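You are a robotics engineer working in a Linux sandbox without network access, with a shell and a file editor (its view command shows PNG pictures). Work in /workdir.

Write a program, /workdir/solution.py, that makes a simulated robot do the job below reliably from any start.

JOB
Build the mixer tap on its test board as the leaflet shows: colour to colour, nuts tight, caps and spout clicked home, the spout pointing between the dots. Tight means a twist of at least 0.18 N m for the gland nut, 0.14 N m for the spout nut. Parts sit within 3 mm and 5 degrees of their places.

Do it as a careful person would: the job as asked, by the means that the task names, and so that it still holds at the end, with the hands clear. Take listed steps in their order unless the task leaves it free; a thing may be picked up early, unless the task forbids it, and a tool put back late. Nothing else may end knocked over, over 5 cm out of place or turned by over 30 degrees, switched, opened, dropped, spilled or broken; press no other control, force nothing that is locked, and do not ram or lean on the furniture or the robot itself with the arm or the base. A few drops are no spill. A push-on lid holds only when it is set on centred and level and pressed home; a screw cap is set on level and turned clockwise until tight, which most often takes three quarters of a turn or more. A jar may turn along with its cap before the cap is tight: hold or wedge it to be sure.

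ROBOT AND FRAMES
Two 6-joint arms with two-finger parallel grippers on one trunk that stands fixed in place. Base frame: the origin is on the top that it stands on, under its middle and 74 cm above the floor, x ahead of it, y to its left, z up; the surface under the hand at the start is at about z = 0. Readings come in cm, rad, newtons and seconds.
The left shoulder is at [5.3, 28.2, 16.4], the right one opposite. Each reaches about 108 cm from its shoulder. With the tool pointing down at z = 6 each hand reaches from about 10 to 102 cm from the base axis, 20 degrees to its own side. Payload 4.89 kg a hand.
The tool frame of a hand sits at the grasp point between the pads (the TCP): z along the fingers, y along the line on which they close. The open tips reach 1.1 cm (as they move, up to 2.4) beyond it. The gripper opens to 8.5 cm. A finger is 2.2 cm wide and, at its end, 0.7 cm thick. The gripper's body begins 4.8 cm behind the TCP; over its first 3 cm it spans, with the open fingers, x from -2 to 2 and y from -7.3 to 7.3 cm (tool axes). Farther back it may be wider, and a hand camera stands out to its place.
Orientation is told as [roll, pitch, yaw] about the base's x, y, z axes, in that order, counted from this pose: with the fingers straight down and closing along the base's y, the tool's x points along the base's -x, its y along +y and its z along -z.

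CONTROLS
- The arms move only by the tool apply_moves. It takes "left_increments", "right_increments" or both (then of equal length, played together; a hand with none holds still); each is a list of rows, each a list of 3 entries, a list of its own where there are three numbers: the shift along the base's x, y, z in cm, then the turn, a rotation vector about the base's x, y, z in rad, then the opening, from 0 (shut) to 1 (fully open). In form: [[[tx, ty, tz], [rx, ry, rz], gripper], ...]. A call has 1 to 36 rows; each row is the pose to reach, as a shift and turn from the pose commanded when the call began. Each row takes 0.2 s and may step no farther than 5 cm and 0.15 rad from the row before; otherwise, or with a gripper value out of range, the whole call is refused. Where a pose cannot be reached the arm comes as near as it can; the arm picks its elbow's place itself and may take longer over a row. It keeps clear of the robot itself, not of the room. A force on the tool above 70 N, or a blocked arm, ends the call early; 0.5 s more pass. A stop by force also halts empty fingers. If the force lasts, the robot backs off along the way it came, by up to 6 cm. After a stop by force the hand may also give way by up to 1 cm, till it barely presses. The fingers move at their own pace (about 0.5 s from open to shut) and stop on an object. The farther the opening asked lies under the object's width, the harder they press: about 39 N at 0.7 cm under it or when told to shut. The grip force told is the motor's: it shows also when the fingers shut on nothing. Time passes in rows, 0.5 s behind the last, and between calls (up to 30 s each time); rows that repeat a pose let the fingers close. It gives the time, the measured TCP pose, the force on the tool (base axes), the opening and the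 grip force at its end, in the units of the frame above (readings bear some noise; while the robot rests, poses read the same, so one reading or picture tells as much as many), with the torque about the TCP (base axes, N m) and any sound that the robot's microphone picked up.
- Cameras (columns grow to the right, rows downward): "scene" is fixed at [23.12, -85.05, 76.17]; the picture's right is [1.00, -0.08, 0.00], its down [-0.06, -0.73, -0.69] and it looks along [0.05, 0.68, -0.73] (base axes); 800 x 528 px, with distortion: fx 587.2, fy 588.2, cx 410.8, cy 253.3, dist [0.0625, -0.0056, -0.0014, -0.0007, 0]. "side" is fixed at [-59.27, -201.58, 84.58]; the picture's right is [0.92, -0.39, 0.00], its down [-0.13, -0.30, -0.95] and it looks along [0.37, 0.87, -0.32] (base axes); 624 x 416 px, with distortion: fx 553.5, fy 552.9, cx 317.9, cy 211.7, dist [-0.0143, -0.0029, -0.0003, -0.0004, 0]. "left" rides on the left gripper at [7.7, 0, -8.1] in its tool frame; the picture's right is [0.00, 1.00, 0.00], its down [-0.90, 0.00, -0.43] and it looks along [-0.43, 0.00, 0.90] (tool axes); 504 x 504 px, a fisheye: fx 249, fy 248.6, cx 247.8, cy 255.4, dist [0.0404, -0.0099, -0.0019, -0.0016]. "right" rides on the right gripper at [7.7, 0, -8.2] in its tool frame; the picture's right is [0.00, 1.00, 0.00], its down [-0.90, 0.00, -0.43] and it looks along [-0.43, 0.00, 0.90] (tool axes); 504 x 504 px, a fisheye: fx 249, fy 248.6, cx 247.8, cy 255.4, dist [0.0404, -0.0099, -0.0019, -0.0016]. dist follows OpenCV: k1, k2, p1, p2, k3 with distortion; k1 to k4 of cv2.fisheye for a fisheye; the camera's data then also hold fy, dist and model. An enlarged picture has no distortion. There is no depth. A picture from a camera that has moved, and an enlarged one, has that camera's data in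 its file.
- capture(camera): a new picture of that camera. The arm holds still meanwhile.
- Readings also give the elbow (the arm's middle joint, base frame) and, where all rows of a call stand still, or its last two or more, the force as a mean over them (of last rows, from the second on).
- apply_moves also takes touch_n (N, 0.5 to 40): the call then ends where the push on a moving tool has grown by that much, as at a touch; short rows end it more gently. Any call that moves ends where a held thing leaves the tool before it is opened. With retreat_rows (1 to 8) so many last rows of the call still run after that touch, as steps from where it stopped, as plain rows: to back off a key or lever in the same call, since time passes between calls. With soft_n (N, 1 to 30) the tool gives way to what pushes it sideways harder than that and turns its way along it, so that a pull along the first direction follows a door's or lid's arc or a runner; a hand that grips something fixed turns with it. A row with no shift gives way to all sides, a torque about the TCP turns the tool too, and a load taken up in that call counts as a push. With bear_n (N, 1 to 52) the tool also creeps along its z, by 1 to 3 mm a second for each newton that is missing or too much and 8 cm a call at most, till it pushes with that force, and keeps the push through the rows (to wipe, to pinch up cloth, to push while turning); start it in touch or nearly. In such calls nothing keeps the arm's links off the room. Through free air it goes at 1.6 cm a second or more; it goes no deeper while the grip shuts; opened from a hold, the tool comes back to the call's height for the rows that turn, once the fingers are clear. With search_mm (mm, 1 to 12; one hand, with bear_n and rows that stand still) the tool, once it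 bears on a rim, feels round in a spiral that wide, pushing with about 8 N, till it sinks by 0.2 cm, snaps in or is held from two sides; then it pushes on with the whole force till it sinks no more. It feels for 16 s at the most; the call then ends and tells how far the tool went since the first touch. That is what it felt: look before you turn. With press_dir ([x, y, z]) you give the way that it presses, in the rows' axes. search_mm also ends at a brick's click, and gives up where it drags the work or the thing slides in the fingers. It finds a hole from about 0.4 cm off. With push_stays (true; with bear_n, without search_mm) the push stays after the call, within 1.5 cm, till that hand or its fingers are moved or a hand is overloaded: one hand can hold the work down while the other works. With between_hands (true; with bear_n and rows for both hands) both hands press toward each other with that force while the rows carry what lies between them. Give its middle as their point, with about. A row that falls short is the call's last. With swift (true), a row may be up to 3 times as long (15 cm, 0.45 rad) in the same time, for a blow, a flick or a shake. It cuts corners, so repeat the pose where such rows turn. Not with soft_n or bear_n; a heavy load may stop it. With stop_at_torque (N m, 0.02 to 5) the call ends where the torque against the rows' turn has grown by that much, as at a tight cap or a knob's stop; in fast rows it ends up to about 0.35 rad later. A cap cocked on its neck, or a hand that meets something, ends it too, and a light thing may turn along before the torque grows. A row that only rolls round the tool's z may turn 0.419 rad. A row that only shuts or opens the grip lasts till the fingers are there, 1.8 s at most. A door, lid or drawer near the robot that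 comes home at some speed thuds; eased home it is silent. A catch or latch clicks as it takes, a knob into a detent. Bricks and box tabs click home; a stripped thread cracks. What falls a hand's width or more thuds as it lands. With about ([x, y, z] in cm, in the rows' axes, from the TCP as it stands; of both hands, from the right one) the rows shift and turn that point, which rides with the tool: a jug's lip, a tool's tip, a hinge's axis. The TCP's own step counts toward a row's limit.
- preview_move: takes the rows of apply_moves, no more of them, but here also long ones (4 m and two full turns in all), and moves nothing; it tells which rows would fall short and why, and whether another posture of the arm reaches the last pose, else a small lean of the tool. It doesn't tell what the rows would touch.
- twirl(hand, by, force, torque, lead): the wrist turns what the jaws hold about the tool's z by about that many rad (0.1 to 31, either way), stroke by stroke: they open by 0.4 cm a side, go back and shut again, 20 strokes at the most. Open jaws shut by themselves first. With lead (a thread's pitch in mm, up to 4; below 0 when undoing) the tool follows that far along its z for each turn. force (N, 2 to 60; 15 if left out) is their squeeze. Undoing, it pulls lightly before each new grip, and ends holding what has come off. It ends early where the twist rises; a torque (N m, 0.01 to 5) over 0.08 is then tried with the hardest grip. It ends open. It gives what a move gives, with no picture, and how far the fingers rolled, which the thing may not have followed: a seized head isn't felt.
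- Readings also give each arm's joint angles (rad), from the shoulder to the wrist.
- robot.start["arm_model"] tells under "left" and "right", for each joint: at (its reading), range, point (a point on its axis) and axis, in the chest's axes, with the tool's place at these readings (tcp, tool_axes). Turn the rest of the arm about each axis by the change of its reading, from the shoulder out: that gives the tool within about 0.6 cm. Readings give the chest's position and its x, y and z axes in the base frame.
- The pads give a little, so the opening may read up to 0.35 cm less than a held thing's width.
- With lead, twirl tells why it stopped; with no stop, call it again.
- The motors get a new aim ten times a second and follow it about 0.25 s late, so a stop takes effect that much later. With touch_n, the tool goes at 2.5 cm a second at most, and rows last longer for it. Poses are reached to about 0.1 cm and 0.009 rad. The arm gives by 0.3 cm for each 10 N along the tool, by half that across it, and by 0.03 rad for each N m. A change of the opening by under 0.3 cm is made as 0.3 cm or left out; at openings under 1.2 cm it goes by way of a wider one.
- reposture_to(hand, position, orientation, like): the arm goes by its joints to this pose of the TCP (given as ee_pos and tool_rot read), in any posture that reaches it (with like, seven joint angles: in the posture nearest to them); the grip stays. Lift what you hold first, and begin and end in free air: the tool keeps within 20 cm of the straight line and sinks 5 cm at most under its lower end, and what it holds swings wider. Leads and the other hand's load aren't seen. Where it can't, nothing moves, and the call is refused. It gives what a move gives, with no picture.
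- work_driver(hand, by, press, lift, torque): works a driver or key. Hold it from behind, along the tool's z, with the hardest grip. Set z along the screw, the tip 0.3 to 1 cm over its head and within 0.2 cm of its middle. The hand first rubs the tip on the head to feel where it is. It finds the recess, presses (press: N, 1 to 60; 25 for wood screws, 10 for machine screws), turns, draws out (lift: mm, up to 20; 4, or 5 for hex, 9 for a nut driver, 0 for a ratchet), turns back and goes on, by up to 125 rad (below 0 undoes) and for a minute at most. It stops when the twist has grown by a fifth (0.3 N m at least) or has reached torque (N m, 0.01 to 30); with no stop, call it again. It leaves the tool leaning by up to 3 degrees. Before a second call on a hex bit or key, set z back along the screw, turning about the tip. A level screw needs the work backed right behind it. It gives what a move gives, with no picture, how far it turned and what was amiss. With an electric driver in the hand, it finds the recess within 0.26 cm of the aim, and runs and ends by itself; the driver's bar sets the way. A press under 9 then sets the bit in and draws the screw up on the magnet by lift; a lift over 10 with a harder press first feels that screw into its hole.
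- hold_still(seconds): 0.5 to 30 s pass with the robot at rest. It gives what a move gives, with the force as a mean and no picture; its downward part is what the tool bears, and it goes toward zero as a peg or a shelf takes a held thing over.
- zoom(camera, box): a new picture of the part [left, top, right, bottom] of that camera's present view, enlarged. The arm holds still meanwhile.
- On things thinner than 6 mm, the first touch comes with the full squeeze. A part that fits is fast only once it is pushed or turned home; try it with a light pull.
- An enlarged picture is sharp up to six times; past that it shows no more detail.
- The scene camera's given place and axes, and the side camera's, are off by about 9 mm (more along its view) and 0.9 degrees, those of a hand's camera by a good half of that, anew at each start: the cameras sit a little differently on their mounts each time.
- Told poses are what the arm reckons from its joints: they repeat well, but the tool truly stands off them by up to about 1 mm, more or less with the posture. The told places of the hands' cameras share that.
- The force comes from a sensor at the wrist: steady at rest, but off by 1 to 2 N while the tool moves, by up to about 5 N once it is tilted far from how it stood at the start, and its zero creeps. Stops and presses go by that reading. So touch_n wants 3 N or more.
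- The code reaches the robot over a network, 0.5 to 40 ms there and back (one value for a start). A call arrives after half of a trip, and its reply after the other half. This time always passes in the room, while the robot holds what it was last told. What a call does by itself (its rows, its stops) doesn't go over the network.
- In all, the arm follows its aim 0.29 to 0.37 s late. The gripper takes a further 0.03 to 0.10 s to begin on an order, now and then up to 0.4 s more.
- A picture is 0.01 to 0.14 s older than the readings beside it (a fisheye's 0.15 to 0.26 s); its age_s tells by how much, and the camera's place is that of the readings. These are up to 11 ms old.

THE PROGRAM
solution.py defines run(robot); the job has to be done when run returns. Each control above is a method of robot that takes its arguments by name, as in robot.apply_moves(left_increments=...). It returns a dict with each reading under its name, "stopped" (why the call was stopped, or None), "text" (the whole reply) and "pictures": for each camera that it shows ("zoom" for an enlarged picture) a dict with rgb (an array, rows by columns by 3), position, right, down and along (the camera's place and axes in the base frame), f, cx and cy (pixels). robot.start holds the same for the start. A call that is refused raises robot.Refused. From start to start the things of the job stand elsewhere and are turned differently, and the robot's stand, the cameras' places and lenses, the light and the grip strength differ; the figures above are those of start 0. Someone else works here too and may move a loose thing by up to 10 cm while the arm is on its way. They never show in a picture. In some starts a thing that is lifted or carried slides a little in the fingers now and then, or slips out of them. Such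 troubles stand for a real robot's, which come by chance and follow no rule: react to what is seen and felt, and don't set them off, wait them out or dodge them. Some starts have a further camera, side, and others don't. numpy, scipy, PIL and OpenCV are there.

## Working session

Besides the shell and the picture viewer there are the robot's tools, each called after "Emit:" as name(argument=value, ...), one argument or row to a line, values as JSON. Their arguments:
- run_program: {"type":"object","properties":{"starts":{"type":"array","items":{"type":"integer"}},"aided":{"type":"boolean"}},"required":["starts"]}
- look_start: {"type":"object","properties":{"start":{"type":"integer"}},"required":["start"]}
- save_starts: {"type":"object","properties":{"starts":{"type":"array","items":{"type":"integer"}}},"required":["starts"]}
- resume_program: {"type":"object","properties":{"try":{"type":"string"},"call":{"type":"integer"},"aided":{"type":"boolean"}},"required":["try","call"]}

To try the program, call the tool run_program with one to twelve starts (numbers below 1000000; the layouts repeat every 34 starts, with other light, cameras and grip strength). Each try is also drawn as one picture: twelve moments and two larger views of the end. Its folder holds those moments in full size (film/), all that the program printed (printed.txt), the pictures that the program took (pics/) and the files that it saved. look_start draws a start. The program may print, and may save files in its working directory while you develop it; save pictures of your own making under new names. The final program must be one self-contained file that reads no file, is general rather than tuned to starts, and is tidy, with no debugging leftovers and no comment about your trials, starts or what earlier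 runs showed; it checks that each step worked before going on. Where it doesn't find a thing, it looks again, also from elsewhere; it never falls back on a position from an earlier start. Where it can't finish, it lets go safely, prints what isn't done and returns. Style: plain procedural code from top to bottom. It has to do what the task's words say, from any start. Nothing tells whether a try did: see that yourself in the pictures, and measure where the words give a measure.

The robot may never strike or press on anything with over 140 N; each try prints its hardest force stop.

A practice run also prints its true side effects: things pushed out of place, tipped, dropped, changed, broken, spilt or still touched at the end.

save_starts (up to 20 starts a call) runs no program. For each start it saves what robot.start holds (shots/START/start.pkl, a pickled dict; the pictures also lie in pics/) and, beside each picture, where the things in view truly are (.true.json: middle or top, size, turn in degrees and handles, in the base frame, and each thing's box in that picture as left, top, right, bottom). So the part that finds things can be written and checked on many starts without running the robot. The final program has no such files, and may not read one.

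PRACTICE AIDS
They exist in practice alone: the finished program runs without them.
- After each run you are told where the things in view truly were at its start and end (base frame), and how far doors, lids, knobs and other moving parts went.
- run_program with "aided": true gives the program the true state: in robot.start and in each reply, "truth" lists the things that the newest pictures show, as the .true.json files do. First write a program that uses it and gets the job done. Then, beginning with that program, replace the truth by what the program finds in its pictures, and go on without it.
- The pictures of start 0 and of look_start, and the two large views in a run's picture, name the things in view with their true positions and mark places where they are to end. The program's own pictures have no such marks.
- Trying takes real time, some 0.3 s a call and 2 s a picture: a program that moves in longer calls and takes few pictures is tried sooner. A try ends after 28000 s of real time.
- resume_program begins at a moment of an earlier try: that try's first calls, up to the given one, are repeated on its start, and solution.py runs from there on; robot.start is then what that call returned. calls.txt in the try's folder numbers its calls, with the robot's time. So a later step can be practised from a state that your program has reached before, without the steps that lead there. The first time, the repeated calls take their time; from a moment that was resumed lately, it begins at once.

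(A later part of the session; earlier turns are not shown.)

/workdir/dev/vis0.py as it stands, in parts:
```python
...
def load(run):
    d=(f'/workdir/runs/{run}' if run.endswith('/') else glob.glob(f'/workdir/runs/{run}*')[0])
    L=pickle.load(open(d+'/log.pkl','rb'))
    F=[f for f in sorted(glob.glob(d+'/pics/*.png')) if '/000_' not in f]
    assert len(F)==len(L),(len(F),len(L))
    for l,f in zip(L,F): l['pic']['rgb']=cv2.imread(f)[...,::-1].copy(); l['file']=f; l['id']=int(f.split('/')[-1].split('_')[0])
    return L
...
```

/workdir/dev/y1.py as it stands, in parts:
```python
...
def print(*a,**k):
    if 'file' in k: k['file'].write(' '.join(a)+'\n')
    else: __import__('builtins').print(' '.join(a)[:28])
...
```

```bash
cd /workdir && cat dev/mk.py dev/hook.py dev/y1.py dev/y2.py dev/ed.py dev/lg.sh dev/tr.sh dev/lib.py dev/show.py
```

```text
# mk.py [run checkpoint] files...
import sys,glob,pickle,base64
a=sys.argv[1:]; state=''
if a and not a[0].endswith('.py'):
    d=(glob.glob(f'/workdir/runs/{a[0]}') or glob.glob(f'/workdir/runs/{a[0]}*'))[0]; n,b=pickle.load(open(d+'/log.pkl','rb'))['cp'][a[1]]
    state=f'STATE=({n},{base64.b64encode(b)!r})\n'; print('resume',d.split('/')[-1],n); a=a[2:]
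s=''.join(open(f).read() for f in sorted(glob.glob('/workdir/src/*.py'))).rstrip()+'\n'
if a: s+=open('/workdir/dev/hook.py').read()+state+''.join(open('/workdir/dev/'+f).read() for f in a)
compile(s,'s','exec'); open('/workdir/solution.py','w').write(s)

# ======== development hooks (not part of the final program)
import pickle,time,os,base64,zlib,traceback
np.set_printoptions(suppress=True,precision=2,linewidth=220,legacy='1.25')
DEV={'n':0,'pics':[],'t0':time.time(),'d':0}
def fmt(x):
    if isinstance(x,(float,np.floating)): return '%.2f'%x
    if isinstance(x,dict) and 'kind' in x: return brief(x)
    if isinstance(x,dict) and 'rgb' in x: return 'pic%d'%x['i']
    if isinstance(x,np.ndarray) and x.shape==(3,3):
        e=Rotation.from_matrix(x if x[2,2]>0 else x@DOWN).as_euler('ZYX',degrees=True); return ('' if x[2,2]>0 else 'd')+'<%.1f %.1f %.1f>'%tuple(e)
    if isinstance(x,np.ndarray): return '['+' '.join('%.2f'%v for v in x.ravel())+']'
    if isinstance(x,(tuple,list)): return '('+' '.join(map(fmt,x))+')'
    return str(x)
def brief(t): return '%s%s(%.1f,%.1f%s%s %.2f)'%(t['colour'][0]+'.' if t.get('colour') in('red','blue') else '',t['kind'][0]+t['kind'].split()[-1][:4],*t['pose'][0][:2],' y%.0f'%np.degrees(heading(t['pose'][1][:,0])) if len(t['shape'])>1 else '',' tilt%.0f'%np.degrees(tilt(t['pose'])) if tilt(t['pose'])>.1 else '',t['fit'])
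def note(*a):
    with open('log.txt','a') as f: print(f"[{DEV['n']} p{len(DEV['pics'])-1}]",*map(fmt,a),file=f)
_act=act
def act(control,**k):
    DEV['n']+=1
    r=_act(control,**k)
    if control=='preview_move' and 'short' in r['text']: note('  preview',len(list(k.values())[0]),r['text'].split('(',1)[-1][:70])
    if control not in('zoom','capture','preview_move'):
        h=k.get('hand') or ('left' if 'left_increments' in k else 'right')
        o={a:b for a,b in k.items() if 'increments' not in a and a!='hand'}
        ex={a:b for a,b in r.items() if not a.startswith(('left_','right_','chest','stopped in')) and a not in('text','pictures','time_s','truth') and 'joints allow' not in a and b is not None and 'mean' not in a}
        if 'tr' in DEV: DEV['tr'].append('%.2f:%.0f'%(r[h+'_ee_pos'][2],r[h+'_ft_force'][2])+('(%.0f)'%np.hypot(*r[h+'_ft_force'][:2]) if np.hypot(*r[h+'_ft_force'][:2])>6 else ''))
        if 'stopped' in ex: ex['stopped']=ex['stopped'].split(': ',1)[-1].replace('the force on the tool changed by as much as was asked','touch').split('; the commanded')[0].replace('the twist at the wrist rose to the torque asked for','tight')
        odd=ex.get('stopped','touch') not in('touch','tight') or ex.get('heard','snap')!='snap' or any('reach' in a for a in ex)
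        if ex or DEV.get('all'): note('!!' if odd else ' ',h[0],control[:5],np.array(r[h+'_ee_pos']),'F',np.array(r[h+'_ft_force']),'g',r[h+'_finger_gap'],str(ex)[:300])
    return r
_look=look
def look(*a,**k):
    p=_look(*a,**k); p['i']=len(DEV['pics']); p['call']=DEV['n']
    DEV['pics'].append({**{k:v for k,v in p.items() if k not in('rgb','edges')},'fits':[],'tag':DEV.get('tag','')})
    return p
_refine=refine
def refine(shape,pose,pictures,*a,**k):
    r=_refine(shape,pose,pictures,*a,**k)
    for p in pictures: DEV['pics'][p['i']]['fits'][:]=[(shape,r[0],r[1])]
    return r
_slide=slide_match
def slide_match(shape,pose,p,*a,**k):
    r=_slide(shape,pose,p,*a,**k); DEV['pics'][p['i']]['fits'][:]=[(shape,r[0],r[1])]; DEV['fit']=r[1]; return r
def checkpoint(name):
    note('CHECKPOINT',name,'t=%.0f'%S['reading']['time_s'],'real=%.0f'%(time.time()-DEV['t0']),'cpu=%.0f'%time.process_time())
    DEV.setdefault('cp',{})[name]=(DEV['n'],zlib.compress(pickle.dumps({k:v for k,v in S.items() if k not in('robot','reading')})))
def dump():
    pickle.dump(dict(pics=DEV['pics'],mount=S.get('mount'),fix=S.get('fix'),cp=DEV.get('cp'),things=S.get('things')),open('log.pkl','wb'))
def restore(robot):
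    S.update(pickle.loads(zlib.decompress(base64.b64decode(STATE[1]))),robot=robot,reading=robot.start); DEV['n']=STATE[0]
    if 'left_ee_pos' not in robot.start: act('hold_still',seconds=.5)
_push=push
def push(h,stop,limit):
    DEV['tr']=[]; r=_push(h,stop,limit); note(' push',stop,limit,'->',r,*DEV.pop('tr')); return r
def spy(name,extra=lambda *a,**k:()):
    if name not in globals(): return
    f=globals()[name]
    def g(*a,**k):
        r=f(*a,**k); note(('!! ' if r is not None and not isinstance(r,tuple) and not r and name!='examine' else '')+name,r,*extra(*a,**k)); return r
    globals()[name]=g
for n in 'choose measure set_on tighten press_home seated fit_part put_back look_round search make_room'.split(): spy(n)
spy('measured_seat',lambda *a:(DEV['fit'],))
spy('hold_seen',lambda h,t:('nominal',t['hold'],'g',finger_gap(h),S['reading'][h+'_grip_force']))
spy('examine',lambda h,k,c,p:(p,S['things'][-1],place_of(S['things'][-1]),DEV.get('best')))
spy('carry_over',lambda h,t,g,e,s:(h,t['kind'],g,e))
_best=best_pose
def best_pose(k,g,pics):
    r=_best(k,g,pics); DEV['best']=r[0]
    for p in pics: DEV['pics'][p['i']]['fits'][:]=[(SHAPES[k],r[1],r[0][1])]
    return r
spy('pick',lambda *a:(DEV['fit'],))
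spy('still_held',lambda h,t:(t['hold'],))
spy('calibrate',lambda h,u:(h,S['fix'][h]))
spy('find_leaflet',lambda h:(S['leaflet'],DEV['fit']))
spy('find_board',lambda *a:(S['board'],DEV['fit']))
_travel=travel
def travel(h,g):
    r=_travel(h,g)
    if not r: note('  no travel',h,g)
    return r
_add=add_things
def add_things(f):
    n=len(S['things']); _add(f); note('added',*sorted(S['things'][n:],key=lambda t:t['kind']))
_do,_run=do_step,run
def do_step(*st):
    i=STEPS.index(st)
    if i<S.get('step',0): return True
    S['step']=i; checkpoint(str(i)); DEV['tag']=st[0]; note('STEP',i,*st); r=_do(*st)
    if not r: note('!! FAILED',*st)
    elif i==18: note('ALL DONE'); checkpoint('end')
    return r
if 'STATE' in globals(): begin,survey=restore,lambda:True
def print(*a,**k):
    if 'file' in k: k['file'].write(' '.join(a)+'\n')
    else: __import__('builtins').print(' '.join(a)[:28])
def run(robot):
    try: _run(robot)
    except Exception: note('!! CRASH',traceback.format_exc()[-700:])
    finally: dump()
_do2=do_step
def do_step(*st):
    DEV.setdefault('s0',S.get('step',0))
    return STEPS.index(st)<DEV['s0']+2 and _do2(*st)
def sub(f,a,b):
    f='/workdir/'+f; s=open(f).read(); assert s.count(a)==1,(f,a,s.count(a)); open(f,'w').write(s.replace(a,b))
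def put(f,code):
    """replace the top-level function(s) of the same name, or append"""
    import re
    f='/workdir/'+f; s=open(f).read()
    for block in re.split(r'\n\n\n(?=def )',code.strip('\n')):
        name=re.match(r'def (\w+)',block)[1]
        m=re.search(r'^def %s\(.*?(?=\n\n\n|\Z)'%name,s,re.S|re.M)
        s=s[:m.start()]+block+s[m.end():] if m else s.rstrip('\n')+'\n\n\n'+block+'\n\n\n'
    open(f,'w').write(s)
def cut(f,*names):
    import re
    f='/workdir/'+f; s=open(f).read()
    for name in names:
        m=re.search(r'^def %s\(.*?(\n\n\n|\Z)'%name,s,re.S|re.M); s=s[:m.start()]+s[m.end():]
    open(f,'w').write(s)
# lg.sh run : short log
grep -v -e CHECKP -e ' True$' -e 'pick True' -e measured_seat -e "{'stopped': 'touch'}" /workdir/runs/$1*/log.txt | cut -c1-${2:-180}
# tr.sh run : troubles
for d in $(ls -d /workdir/runs/$1_* | sort -V); do echo "== $(basename $d) $(grep CHECKP $d/log.txt | tail -1 | cut -d' ' -f4-)"; awk '/ STEP /{s=$4} /!!/{print "  s" s, $0}' $d/log.txt | grep -v 'fit_part False' | cut -c1-${2:-130} | head -${3:-6}; done
import glob,sys,pickle,time,json
sys.path.insert(0,'/workdir/dev')
src=''.join(open(f).read() for f in sorted(glob.glob('/workdir/src/*.py')))
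open('/tmp/sol_all.py','w').write(src)
exec(compile(src,'/tmp/sol_all.py','exec'))
np.set_printoptions(suppress=True,precision=3,linewidth=200)
from mont import mont
def overlay(pic,items,text='',k=1):
    im=cv2.resize(pic['rgb'][...,::-1],None,fx=k,fy=k,interpolation=cv2.INTER_CUBIC)
    for shape,pose in items:
        P,T=outline(shape,pose,pic,.12)
        if len(P):
            for u in drawn(pic,pose,P,T)[0]: cv2.circle(im,tuple(((u+.5)*k-.5).round().astype(int).tolist()),1 if k>1 else 0,(255,0,255),-1)
    cv2.putText(im,text,(4,20),0,.6,(0,255,0),2)
    return im
def rundir(run):
    return sorted(glob.glob('/workdir/runs/*'))[-1] if run=='last' else (glob.glob(f'/workdir/runs/{run}') or glob.glob(f'/workdir/runs/{run}*'))[0]
def loadrun(run):
    d=rundir(run); D=pickle.load(open(d+'/log.pkl','rb'))
    F=sorted([f for f in glob.glob(d+'/pics/*_zoom.png') if '/000_' not in f],key=lambda f:int(f.split('/')[-1].split('_')[0]))
    F=F[-len(D['pics']):]
    class Lazy(dict):
        def __missing__(s,k):
            if k!='rgb': raise KeyError(k)
            s[k]=cv2.imread(s['file'])[...,::-1].copy(); return s[k]
    D['pics']=[Lazy(p,file=f,edges={}) for p,f in zip(D['pics'],F)]
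    S['mount']=D['mount']; S['fix']=D.get('fix')
    return D
def loadstate(run,name):
    import zlib
    S.update(pickle.loads(zlib.decompress(pickle.load(open(rundir(run)+'/log.pkl','rb'))['cp'][name][1])))
def parked(h,az=2.4):
    p=arm_points(h,np.array([[44,az*SIDE[h],44,0,0,0]])); return p[3][0],p[4][0]
def profile(V,c,rs,zs,n=12,z0=0):
    from scipy.ndimage import maximum_filter
    a=np.linspace(0,2*PI,72,endpoint=False); R,Zz,A=np.meshgrid(rs,zs,a,indexing='ij'); out=[]
    for p in V:
        uv=project(p,np.stack([c[0]+R*np.cos(A),c[1]+R*np.sin(A),Zz+z0],-1)); t=unit(np.roll(uv,1,2)-np.roll(uv,-1,2))
        f=sample(edge_field(p['rgb'],1.),uv.reshape(-1,72,2)).reshape(*R.shape,3)
        out.append(np.maximum((-f[...,0]*(t[...,0]**2-t[...,1]**2)-f[...,1]*2*t[...,0]*t[...,1])/(f[...,2]+60),0).mean(-1))
    m=np.mean(out,0); pk=sorted(np.argwhere(m==maximum_filter(m,5)),key=lambda k:-m[tuple(k)])[:n]
    return ' '.join(f'(r{rs[i]:.2f} z{zs[j]:.2f} {m[i,j]:.2f})' for i,j in pk)
# show.py cols width run: ids... run: ids...   (id, a-b, suffix r = raw)
from lib import *
ims=[]
for a in sys.argv[3:]:
    if a.endswith(':'): name=a[:-1]; D=loadrun(name.replace('/','_start')); continue
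    raw=a.endswith('r'); a=a.rstrip('r'); r=[int(x) for x in a.split('-')]
    for i in range(r[0],min(r[-1]+1,len(D['pics']))):
        p=D['pics'][i]; f=p['fits'][-1:]
        ims.append(overlay(p,[] if raw else [x[:2] for x in f],f"{name} p{i} [{p['call']}] {p['tag']} "+(f'{f[0][2]:.2f}' if f else '')))
mont(ims,'/workdir/pics/m.jpg',int(sys.argv[1]),int(sys.argv[2]))
```

Emit:
resume_program(
  try="041_start4",
  call=503,
)

```text
start 4: the program ran to its end; ended at 1225 s after 159 calls; force stops 0; side effects: none; picture: runs/042_start4/film.png
truly, at the start (base frame, cm): mixer body middle [17.5, 27.5, 3.1], turned 55.0 degrees; wall rose middle [12.2, 2.7, 0.8], turned -2.0 degrees; union seal middle [33.0, -22.2, 0.4], turned 82.0 degrees; red cartridge middle [24.1, 10.6, 3.5], turned 176.0 degrees; valve cover middle [33.9, 51.4, 1.0], turned 169.0 degrees; cross lever middle [40.3, 12.2, 0.9], turned -91.0 degrees; wall rose middle [43.4, -10.0, 0.8], turned 155.0 degrees; union seal middle [33.1, -14.2, 0.4], turned 4.0 degrees; blue cartridge middle [38.3, -17.9, 3.5], turned 104.0 degrees; valve cover middle [61.1, 36.4, 1.0], turned 100.0 degrees; cross lever middle [20.8, -10.0, 0.9], turned -43.0 degrees; spout bush middle [58.7, -23.2, 1.6], turned 145.0 degrees; spout ring middle [17.2, -32.0, 0.4], turned 154.0 degrees; gland nut middle [43.9, 27.0, 0.7], turned -55.0 degrees; red index cap middle [36.1, 44.2, 0.6], turned -60.0 degrees; gland nut middle [34.0, 37.7, 0.7], turned -120.0 degrees
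truly, at the end (base frame, cm): mixer body middle [31.5, 15.0, 6.7], turned -90.0 degrees; wall rose middle [31.5, 7.5, 2.6], turned -126.0 degrees; union seal middle [31.5, 22.6, 5.4], turned 131.0 degrees; red cartridge middle [31.4, 22.4, 10.5], turned 177.0 degrees; valve cover middle [33.9, 51.4, 1.0], turned 169.0 degrees; cross lever middle [40.3, 12.2, 0.9], turned -91.0 degrees; wall rose middle [31.5, 22.5, 2.6], turned -174.0 degrees; union seal middle [31.5, 7.6, 5.4], turned 37.0 degrees; blue cartridge middle [31.6, 7.5, 10.5], turned 134.0 degrees; valve cover middle [61.1, 36.4, 1.0], turned 100.0 degrees; cross lever middle [20.8, -10.0, 0.9], turned -43.0 degrees; spout bush middle [31.5, 15.0, 9.0], turned 41.0 degrees; spout ring middle [31.5, 15.0, 10.2], turned 151.0 degrees; gland nut middle [31.4, 22.5, 9.9], turned -65.0 degrees; red index cap middle [36.1, 44.2, 0.6], turned -60.0 degrees; gland nut middle [31.5, 7.5, 9.9], turned -144.0 degrees
Not fitted: spout nut, valve
```

```bash
cd /workdir && sh dev/lg.sh 042 200
```

```text
[503 p-1] STEP 9 spout bush 0 None
[505 p-1] choose (sbush(58.7,-23.2 0.83) right (0.20 0 0 False) ([0.00 0.00 0.00] <135.0 0.0 0.0>))
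[515 p2] measure (([58.69 -23.16 -0.01] <0.0 0.0 0.0>) 0.58)
[519 p3] hold_seen (([0.05 0.00 4.23] d<11.3 0.8 0.2>) 0.65) nominal ([0.00 0.00 4.29] d<11.2 0.0 0.0>) g 2.31 41.00
[522 p3] !! r apply [50.95 -4.11 15.63] F [0.60 -0.10 0.10] g 1.32 {'stopped': 'the held thing left the tool', 'heard': 'thud'}
[522 p3]   no travel right ([31.48 14.95 15.59] d<56.4 0.0 0.0>)
[524 p3] put_back None
[524 p3] !! fit_part False
[531 p5]   no travel right ([32.49 4.91 6.48] d<31.1 0.0 -0.0>)
[537 p7] examine False [32.84 1.49 1.00] r.ccart(31.6,22.4 0.67) [31.59 22.45 7.00] (-3.25 0.27)
[546 p10] examine True [52.17 -9.57 1.00] sbush(51.5,-9.6 tilt90 0.61) [51.52 -11.17 0.09] (11.42 0.61)
[546 p10] look_round None
[546 p10] choose None
[561 p11] !! r apply [37.89 -16.21 4.17] F [0.40 1.00 1.30] g 3.52 {'right hand out of reach, approached as far as the arm can': "row 4 (row 4: the arm would meet the robot's body; short by 0.5 cm and
[561 p11] carry_over None right spout bush ([51.54 -12.32 2.61] d<-89.4 52.2 0.0>) ([38.86 -15.66 2.76] d<30.0 -37.5 -0.0>)
[574 p15] examine True [40.18 -14.89 0.00] sbush(40.1,-14.9 0.79) [40.15 -14.93 0.00] (20.77 0.79)
[574 p15] look_round None
[576 p15] choose (sbush(40.1,-14.9 0.79) right (0.79 0 0 False) ([0.00 0.00 0.00] <60.0 0.0 0.0>))
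[585 p18] measure (([40.15 -14.91 0.05] <-33.8 0.0 0.0>) 0.63)
[589 p19] hold_seen (([0.04 0.00 4.24] d<78.8 0.2 0.8>) 0.61) nominal ([0.00 0.00 4.29] d<78.8 0.0 0.0>) g 2.35 41.40
[593 p20] hold_seen (([0.11 0.00 4.29] d<78.8 0.2 1.0>) 0.63) nominal ([0.00 0.00 4.29] d<78.8 0.0 0.0>) g 2.35 40.70
[593 p20] still_held True ([0.00 0.00 4.46] d<78.8 0.0 0.0>)
[607 p20]  push 11.86 20 -> 0.30 13.88:5 13.70:6 13.60:10 13.48:12 13.36:15 13.25:17 13.02:17 12.77:17 12.46:17 12.21:17 12.16:22 12.16:-0(7)
[620 p20]  push 13.02 45 -> -0.05 13.45:5 13.44:12 13.43:16 13.24:17 12.99:17 12.97:22 12.98:3
[627 p22] measure (([31.49 15.03 7.42] <-29.9 0.0 0.0>) 0.57)
[627 p22] STEP 10 spout ring 0 None
[629 p22] choose (sring(17.3,-32.0 0.92) right (0.79 0.50 -1.00 False) ([0.00 0.00 0.00] <90.0 0.0 0.0>))
[639 p25] measure (([17.24 -31.99 0.04] <0.0 0.0 0.0>) 0.79)
[647 p26] hold_seen (([-1.29 1.41 2.69] d<48.7 -19.8 -21.1>) 0.87) nominal ([-1.19 1.41 2.75] d<48.7 -19.8 -21.1>) g 0.29 40.20
[647 p26] still_held True ([-1.29 1.41 2.69] d<48.7 -19.8 -21.1>)
[657 p28] measure (([31.49 14.98 9.84] <0.1 0.0 0.0>) 0.80)
```

```bash
cd /workdir && python dev/mk.py 041_start2 14 y1.py y2.py; python - <<'E'
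import pickle
for r,c in (('041_start7','2'),('041_start0','3'),('041_start10','1'),('041_start1','10'),('041_start6','11')):
    print(r,pickle.load(open(f'runs/{r}/log.pkl','rb'))['cp'][c][0])
E
nproc; free -g | head -2; df -h /workdir | tail -1
```

```text
resume 041_start2 689
041_start7 195
041_start0 237
041_start10 156
041_start1 583
041_start6 628
2
               total        used        free      shared  buff/cache   available
Mem:               3           0           3           0           0           3
/dev/vda        252G  2.9G   79G   4% /
```

Emit:
resume_program(
  try="041_start2",
  call=689,
)

```text
start 2: the program ran to its end; ended at 1604 s after 122 calls; force stops 0; side effects: none; picture: runs/043_start2/film.png
truly, at the start (base frame, cm): mixer body middle [16.3, 6.8, 3.1], turned -89.0 degrees; wall rose middle [45.3, -28.6, 0.8], turned -85.0 degrees; union seal middle [35.4, -14.8, 0.4], turned 106.0 degrees; red cartridge middle [18.4, -38.3, 3.5], turned 32.0 degrees; valve cover middle [49.6, 26.9, 1.0], turned -67.0 degrees; cross lever middle [40.3, -9.1, 0.9], turned -9.0 degrees; wall rose middle [5.6, -22.7, 0.8], turned -131.0 degrees; union seal middle [20.4, -47.1, 0.4], turned -148.0 degrees; blue cartridge middle [38.8, 11.7, 3.5], turned 171.0 degrees; valve cover middle [31.7, 54.0, 1.0], turned 160.0 degrees; cross lever middle [20.9, -18.8, 0.9], turned 65.0 degrees; spout bush middle [38.6, -32.1, 1.6], turned -75.0 degrees; spout ring middle [30.4, -29.6, 0.4], turned -158.0 degrees; gland nut middle [25.9, 18.4, 0.7], turned -76.0 degrees; red index cap middle [28.8, 30.5, 0.6], turned -116.0 degrees; gland nut middle [18.4, 24.1, 0.7], turned -96.0 degrees
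truly, at the end (base frame, cm): mixer body middle [26.4, 0.0, 6.7], turned -90.0 degrees; wall rose middle [26.5, 7.5, 2.6], turned -24.0 degrees; union seal middle [26.5, 7.5, 5.4], turned 123.0 degrees; red cartridge middle [26.5, 7.6, 10.5], turned 92.0 degrees; valve cover middle [26.6, 7.6, 10.5], turned -113.0 degrees; cross lever middle [26.5, -7.4, 12.4], turned 90.0 degrees; wall rose middle [26.5, -7.5, 2.6], turned -101.0 degrees; union seal middle [26.5, -7.5, 5.4], turned -72.0 degrees; blue cartridge middle [26.5, -7.5, 10.5], turned 140.0 degrees; valve cover middle [26.4, -7.5, 10.5], turned 49.0 degrees; cross lever middle [26.6, 7.6, 12.4], turned 90.0 degrees; spout bush middle [26.5, 0.0, 9.0], turned -58.0 degrees; spout ring middle [26.5, 0.0, 10.2], turned -139.0 degrees; gland nut middle [26.5, 7.5, 9.9], turned -82.0 degrees; red index cap middle [28.8, 30.5, 0.6], turned -116.0 degrees; gland nut middle [26.4, -7.5, 9.9], turned -140.0 degrees
Not fitted: index cap, index
```

```bash
cd /workdir && sh dev/lg.sh 043 170; python dev/mk.py 041_start7 2 y1.py y2.py
```

```text
[689 p-1] STEP 14 cross lever 1 None
[691 p-1] choose (cleve(40.2,-9.2 y-9 0.74) left (0 0 0 False) ([0.00 0.00 0.00] <0.0 0.0 0.0>))
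[700 p2] measure (([40.25 -9.19 0.06] <-9.4 0.0 0.0>) 0.75)
[704 p3] hold_seen (([-0.05 0.00 2.75] d<-0.1 1.3 -0.0>) 0.68) nominal ([0.00 0.00 2.71] d<-0.0 0.0 0.0>) g 2.08 38.10
[705 p3] !! l apply [40.22 -9.19 5.75] F [-0.40 0.20 0.10] g 1.08 {'stopped': 'the held thing left the tool'}
[707 p3] put_back None
[707 p3] !! fit_part False
[720 p7] examine True [40.89 -8.88 1.00] cleve(40.2,-9.6 y170 tilt96 0.56) [40.36 -8.69 -0.13] (9.79 0.56)
[720 p7] look_round None
[722 p7] choose (cleve(20.8,-18.8 y65 0.73) left (3.14 0 0 False) ([0.00 0.00 0.00] <180.0 0.0 0.0>))
[731 p10] measure (([20.84 -18.81 0.01] <64.8 0.0 0.0>) 0.74)
[735 p11] hold_seen (([-0.23 0.00 2.99] d<179.7 -0.5 0.0>) 0.64) nominal ([0.00 0.00 2.71] d<-180.0 0.0 0.0>) g 2.08 38.20
[739 p12] hold_seen (([0.03 0.00 2.72] d<179.6 -0.4 0.0>) 0.57) nominal ([0.00 0.00 2.71] d<-180.0 0.0 0.0>) g 2.08 38.80
[739 p12] still_held True ([0.00 0.00 2.71] d<-180.0 0.0 0.0>)
[749 p14] measure (([26.52 7.50 11.49] <90.5 0.0 0.0>) 0.64)
[749 p14] STEP 15 cross lever -1 None
[749 p14] choose None
[763 p15] carry_over None left cross lever ([40.62 -7.55 2.23] d<-97.9 -35.5 -3.3>) ([32.12 -29.35 1.93] d<30.0 60.0 -0.0>)
[777 p19] examine True [31.04 -29.98 0.05] cleve(31.1,-30.0 y117 0.72) [31.06 -29.99 0.00] (18.79 0.72)
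[777 p19] look_round None
[779 p19] choose (cleve(31.1,-30.0 y117 0.72) left (3.14 0 0 False) ([0.00 0.00 0.00] <180.0 0.0 0.0>))
[788 p22] measure (([31.05 -30.01 -0.05] <116.3 0.0 0.0>) 0.72)
[792 p23] hold_seen (([-0.18 0.00 2.91] d<-180.0 -0.9 -0.0>) 0.66) nominal ([0.00 0.00 2.71] d<180.0 0.0 0.0>) g 2.08 36.80
[796 p24] hold_seen (([-0.25 0.00 2.98] d<179.6 -0.9 0.0>) 0.59) nominal ([0.00 0.00 2.71] d<180.0 0.0 0.0>) g 2.08 36.30
[796 p24] still_held True ([0.00 0.00 2.71] d<180.0 0.0 0.0>)
[806 p26] measure (([26.44 -7.49 11.50] <90.3 0.0 0.0>) 0.62)
resume 041_start7 195
```

Emit:
resume_program(
  try="041_start7",
  call=195,
)

```text
start 7: the program ran to its end; ended at 501 s after 90 calls; force stops 0; side effects: none; picture: runs/044_start7/film.png
truly, at the start (base frame, cm): mixer body middle [52.5, 26.2, 3.1], turned -172.0 degrees; wall rose middle [20.4, -46.9, 0.8], turned 148.0 degrees; union seal middle [26.9, -26.9, 0.4], turned -70.0 degrees; red cartridge middle [44.9, -20.1, 3.5], turned 179.0 degrees; valve cover middle [23.2, 19.0, 1.0], turned 153.0 degrees; cross lever middle [37.6, 7.1, 0.9], turned -52.0 degrees; wall rose middle [54.1, -33.6, 0.8], turned 74.0 degrees; union seal middle [45.5, -26.9, 0.4], turned -43.0 degrees; blue cartridge middle [33.3, -25.5, 3.5], turned -1.0 degrees; valve cover middle [51.2, 47.2, 1.0], turned -94.0 degrees; cross lever middle [7.6, -20.7, 0.9], turned 42.0 degrees; spout bush middle [35.8, -56.7, 1.6], turned -110.0 degrees; spout ring middle [38.3, -21.9, 0.4], turned -176.0 degrees; gland nut middle [38.1, 16.8, 0.7], turned 100.0 degrees; red index cap middle [33.8, 24.0, 0.6], turned -126.0 degrees; gland nut middle [30.7, 14.5, 0.7], turned -74.0 degrees
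truly, at the end (base frame, cm): mixer body middle [52.5, 26.2, 3.1], turned -172.0 degrees; wall rose middle [31.5, -12.5, 2.6], turned -168.0 degrees; union seal middle [31.5, 2.6, 5.4], turned -26.0 degrees; red cartridge middle [44.9, -20.1, 3.5], turned 179.0 degrees; valve cover middle [23.2, 19.0, 1.0], turned 153.0 degrees; cross lever middle [37.6, 7.1, 0.9], turned -52.0 degrees; wall rose middle [31.5, 2.5, 2.6], turned 134.0 degrees; union seal middle [31.6, -12.5, 5.4], turned 4.0 degrees; blue cartridge middle [33.3, -25.5, 3.5], turned -1.0 degrees; valve cover middle [51.2, 47.2, 1.0], turned -94.0 degrees; cross lever middle [7.6, -20.7, 0.9], turned 42.0 degrees; spout bush middle [35.8, -56.7, 1.6], turned -110.0 degrees; spout ring middle [38.3, -21.9, 0.4], turned -176.0 degrees; gland nut middle [38.1, 16.8, 0.7], turned 100.0 degrees; red index cap middle [33.8, 24.0, 0.6], turned -126.0 degrees; gland nut middle [30.7, 14.5, 0.7], turned -74.0 degrees
Not fitted: mixer body, cart
```

```bash
cd /workdir && sh dev/lg.sh 044 170; python dev/mk.py 041_start0 3 y1.py y2.py
```

```text
[195 p-1] STEP 2 union seal 1 None
[197 p-1] choose (useal(26.8,-27.0 0.87) right (0.00 0 0 False) ([0.00 0.00 0.00] <135.0 0.0 0.0>))
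[206 p2] measure (([27.00 -26.88 0.04] <0.0 0.0 0.0>) 0.60)
[210 p3] hold_seen (([-0.01 0.00 2.51] d<0.0 0.3 -0.0>) 0.40) nominal ([0.00 0.00 2.52] d<0.0 0.0 0.0>) g 2.22 1.40
[214 p4] hold_seen (([-0.21 0.00 2.87] d<-0.0 0.1 -0.0>) 0.55) nominal ([0.00 0.00 2.52] d<0.0 0.0 0.0>) g 2.22 1.30
[214 p4] still_held True ([0.00 0.00 2.52] d<0.0 0.0 0.0>)
[231 p4]  push 8.22 25 -> 0.02 9.35:5 9.22:7 9.07:11 8.87:12 8.66:14 8.43:13 8.24:14 8.24:20 8.25:1
[238 p6] measure (([31.60 2.57 4.98] <44.8 0.0 0.0>) 0.66)
[238 p6] STEP 3 union seal -1 None
[240 p6] choose (useal(45.5,-26.9 0.90) right (5.89 0 0 False) ([0.00 0.00 0.00] <135.0 0.0 0.0>))
[249 p9] measure (([45.57 -26.99 0.00] <0.0 0.0 0.0>) 0.69)
[253 p10] hold_seen (([-0.09 0.00 2.60] d<-22.5 0.2 -0.1>) 0.52) nominal ([0.00 0.00 2.52] d<-22.5 0.0 0.0>) g 2.26 1.40
[257 p11] hold_seen (([-0.21 0.00 2.77] d<-22.5 0.1 -0.0>) 0.53) nominal ([0.00 0.00 2.52] d<-22.5 0.0 0.0>) g 2.26 1.00
[257 p11] still_held True ([0.00 0.00 2.52] d<-22.5 0.0 0.0>)
[274 p11]  push 8.22 25 -> 0.01 9.31:5 9.17:6 9.03:11 8.79:10 8.55:12 8.31:11 8.24:17 8.23:25 8.25:3
[281 p13] measure (([31.63 -12.47 5.01] <44.8 0.0 0.0>) 0.67)
resume 041_start0 237
```

Emit:
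resume_program(
  try="041_start0",
  call=237,
)

```text
start 0: the program ran to its end; ended at 3950 s after 2790 calls; force stops 0; side effects: none; picture: runs/045_start0/film.png
truly, at the start (base frame, cm): mixer body middle [12.0, 17.5, 3.1], turned -33.0 degrees; wall rose middle [17.7, -0.1, 0.8], turned -94.0 degrees; union seal middle [14.7, -34.5, 0.4], turned 27.0 degrees; red cartridge middle [36.6, -35.4, 3.5], turned -131.0 degrees; valve cover middle [53.6, 35.4, 1.0], turned 21.0 degrees; cross lever middle [44.2, -16.9, 0.9], turned -37.0 degrees; wall rose middle [19.1, -14.7, 0.8], turned -113.0 degrees; union seal middle [27.1, -19.0, 0.4], turned 171.0 degrees; blue cartridge middle [20.5, -36.6, 3.5], turned 2.0 degrees; valve cover middle [49.2, 7.5, 1.0], turned -40.0 degrees; cross lever middle [49.6, -30.8, 0.9], turned 83.0 degrees; spout bush middle [40.4, -0.1, 1.6], turned -106.0 degrees; spout ring middle [37.0, -51.5, 0.4], turned 130.0 degrees; gland nut middle [34.9, 14.5, 0.7], turned -84.0 degrees; red index cap middle [47.6, 26.2, 0.6], turned 12.0 degrees; gland nut middle [39.6, 32.3, 0.7], turned 68.0 degrees
truly, at the end (base frame, cm): mixer body middle [12.0, 17.5, 3.1], turned -33.0 degrees; wall rose middle [31.5, -7.5, 2.6], turned -106.0 degrees; red cartridge middle [36.6, -35.4, 3.5], turned -131.0 degrees; valve cover middle [53.6, 35.4, 1.0], turned 21.0 degrees; cross lever middle [44.2, -16.9, 0.9], turned -37.0 degrees; wall rose middle [31.5, 7.5, 2.6], turned -83.0 degrees; union seal middle [31.5, 7.6, 5.4], turned -160.0 degrees; blue cartridge middle [20.5, -36.6, 3.5], turned 2.0 degrees; valve cover middle [49.2, 7.5, 1.0], turned -40.0 degrees; cross lever middle [49.6, -30.8,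 0.9], turned 83.0 degrees; spout bush middle [40.4, -0.1, 1.6], turned -106.0 degrees; spout ring middle [37.0, -51.5, 0.4], turned 130.0 degrees; gland nut middle [34.9, 14.5, 0.7], turned -84.0 degrees; red index cap middle [47.6, 26.2, 0.6], turned 12.0 degrees; gland nut middle [39.6, 32.3, 0.7], turned 68.0 degrees; blue index cap middle [31.0, 25.2, 0.6], turned -90.0 degrees
Not fitted: union seal, mixe
```

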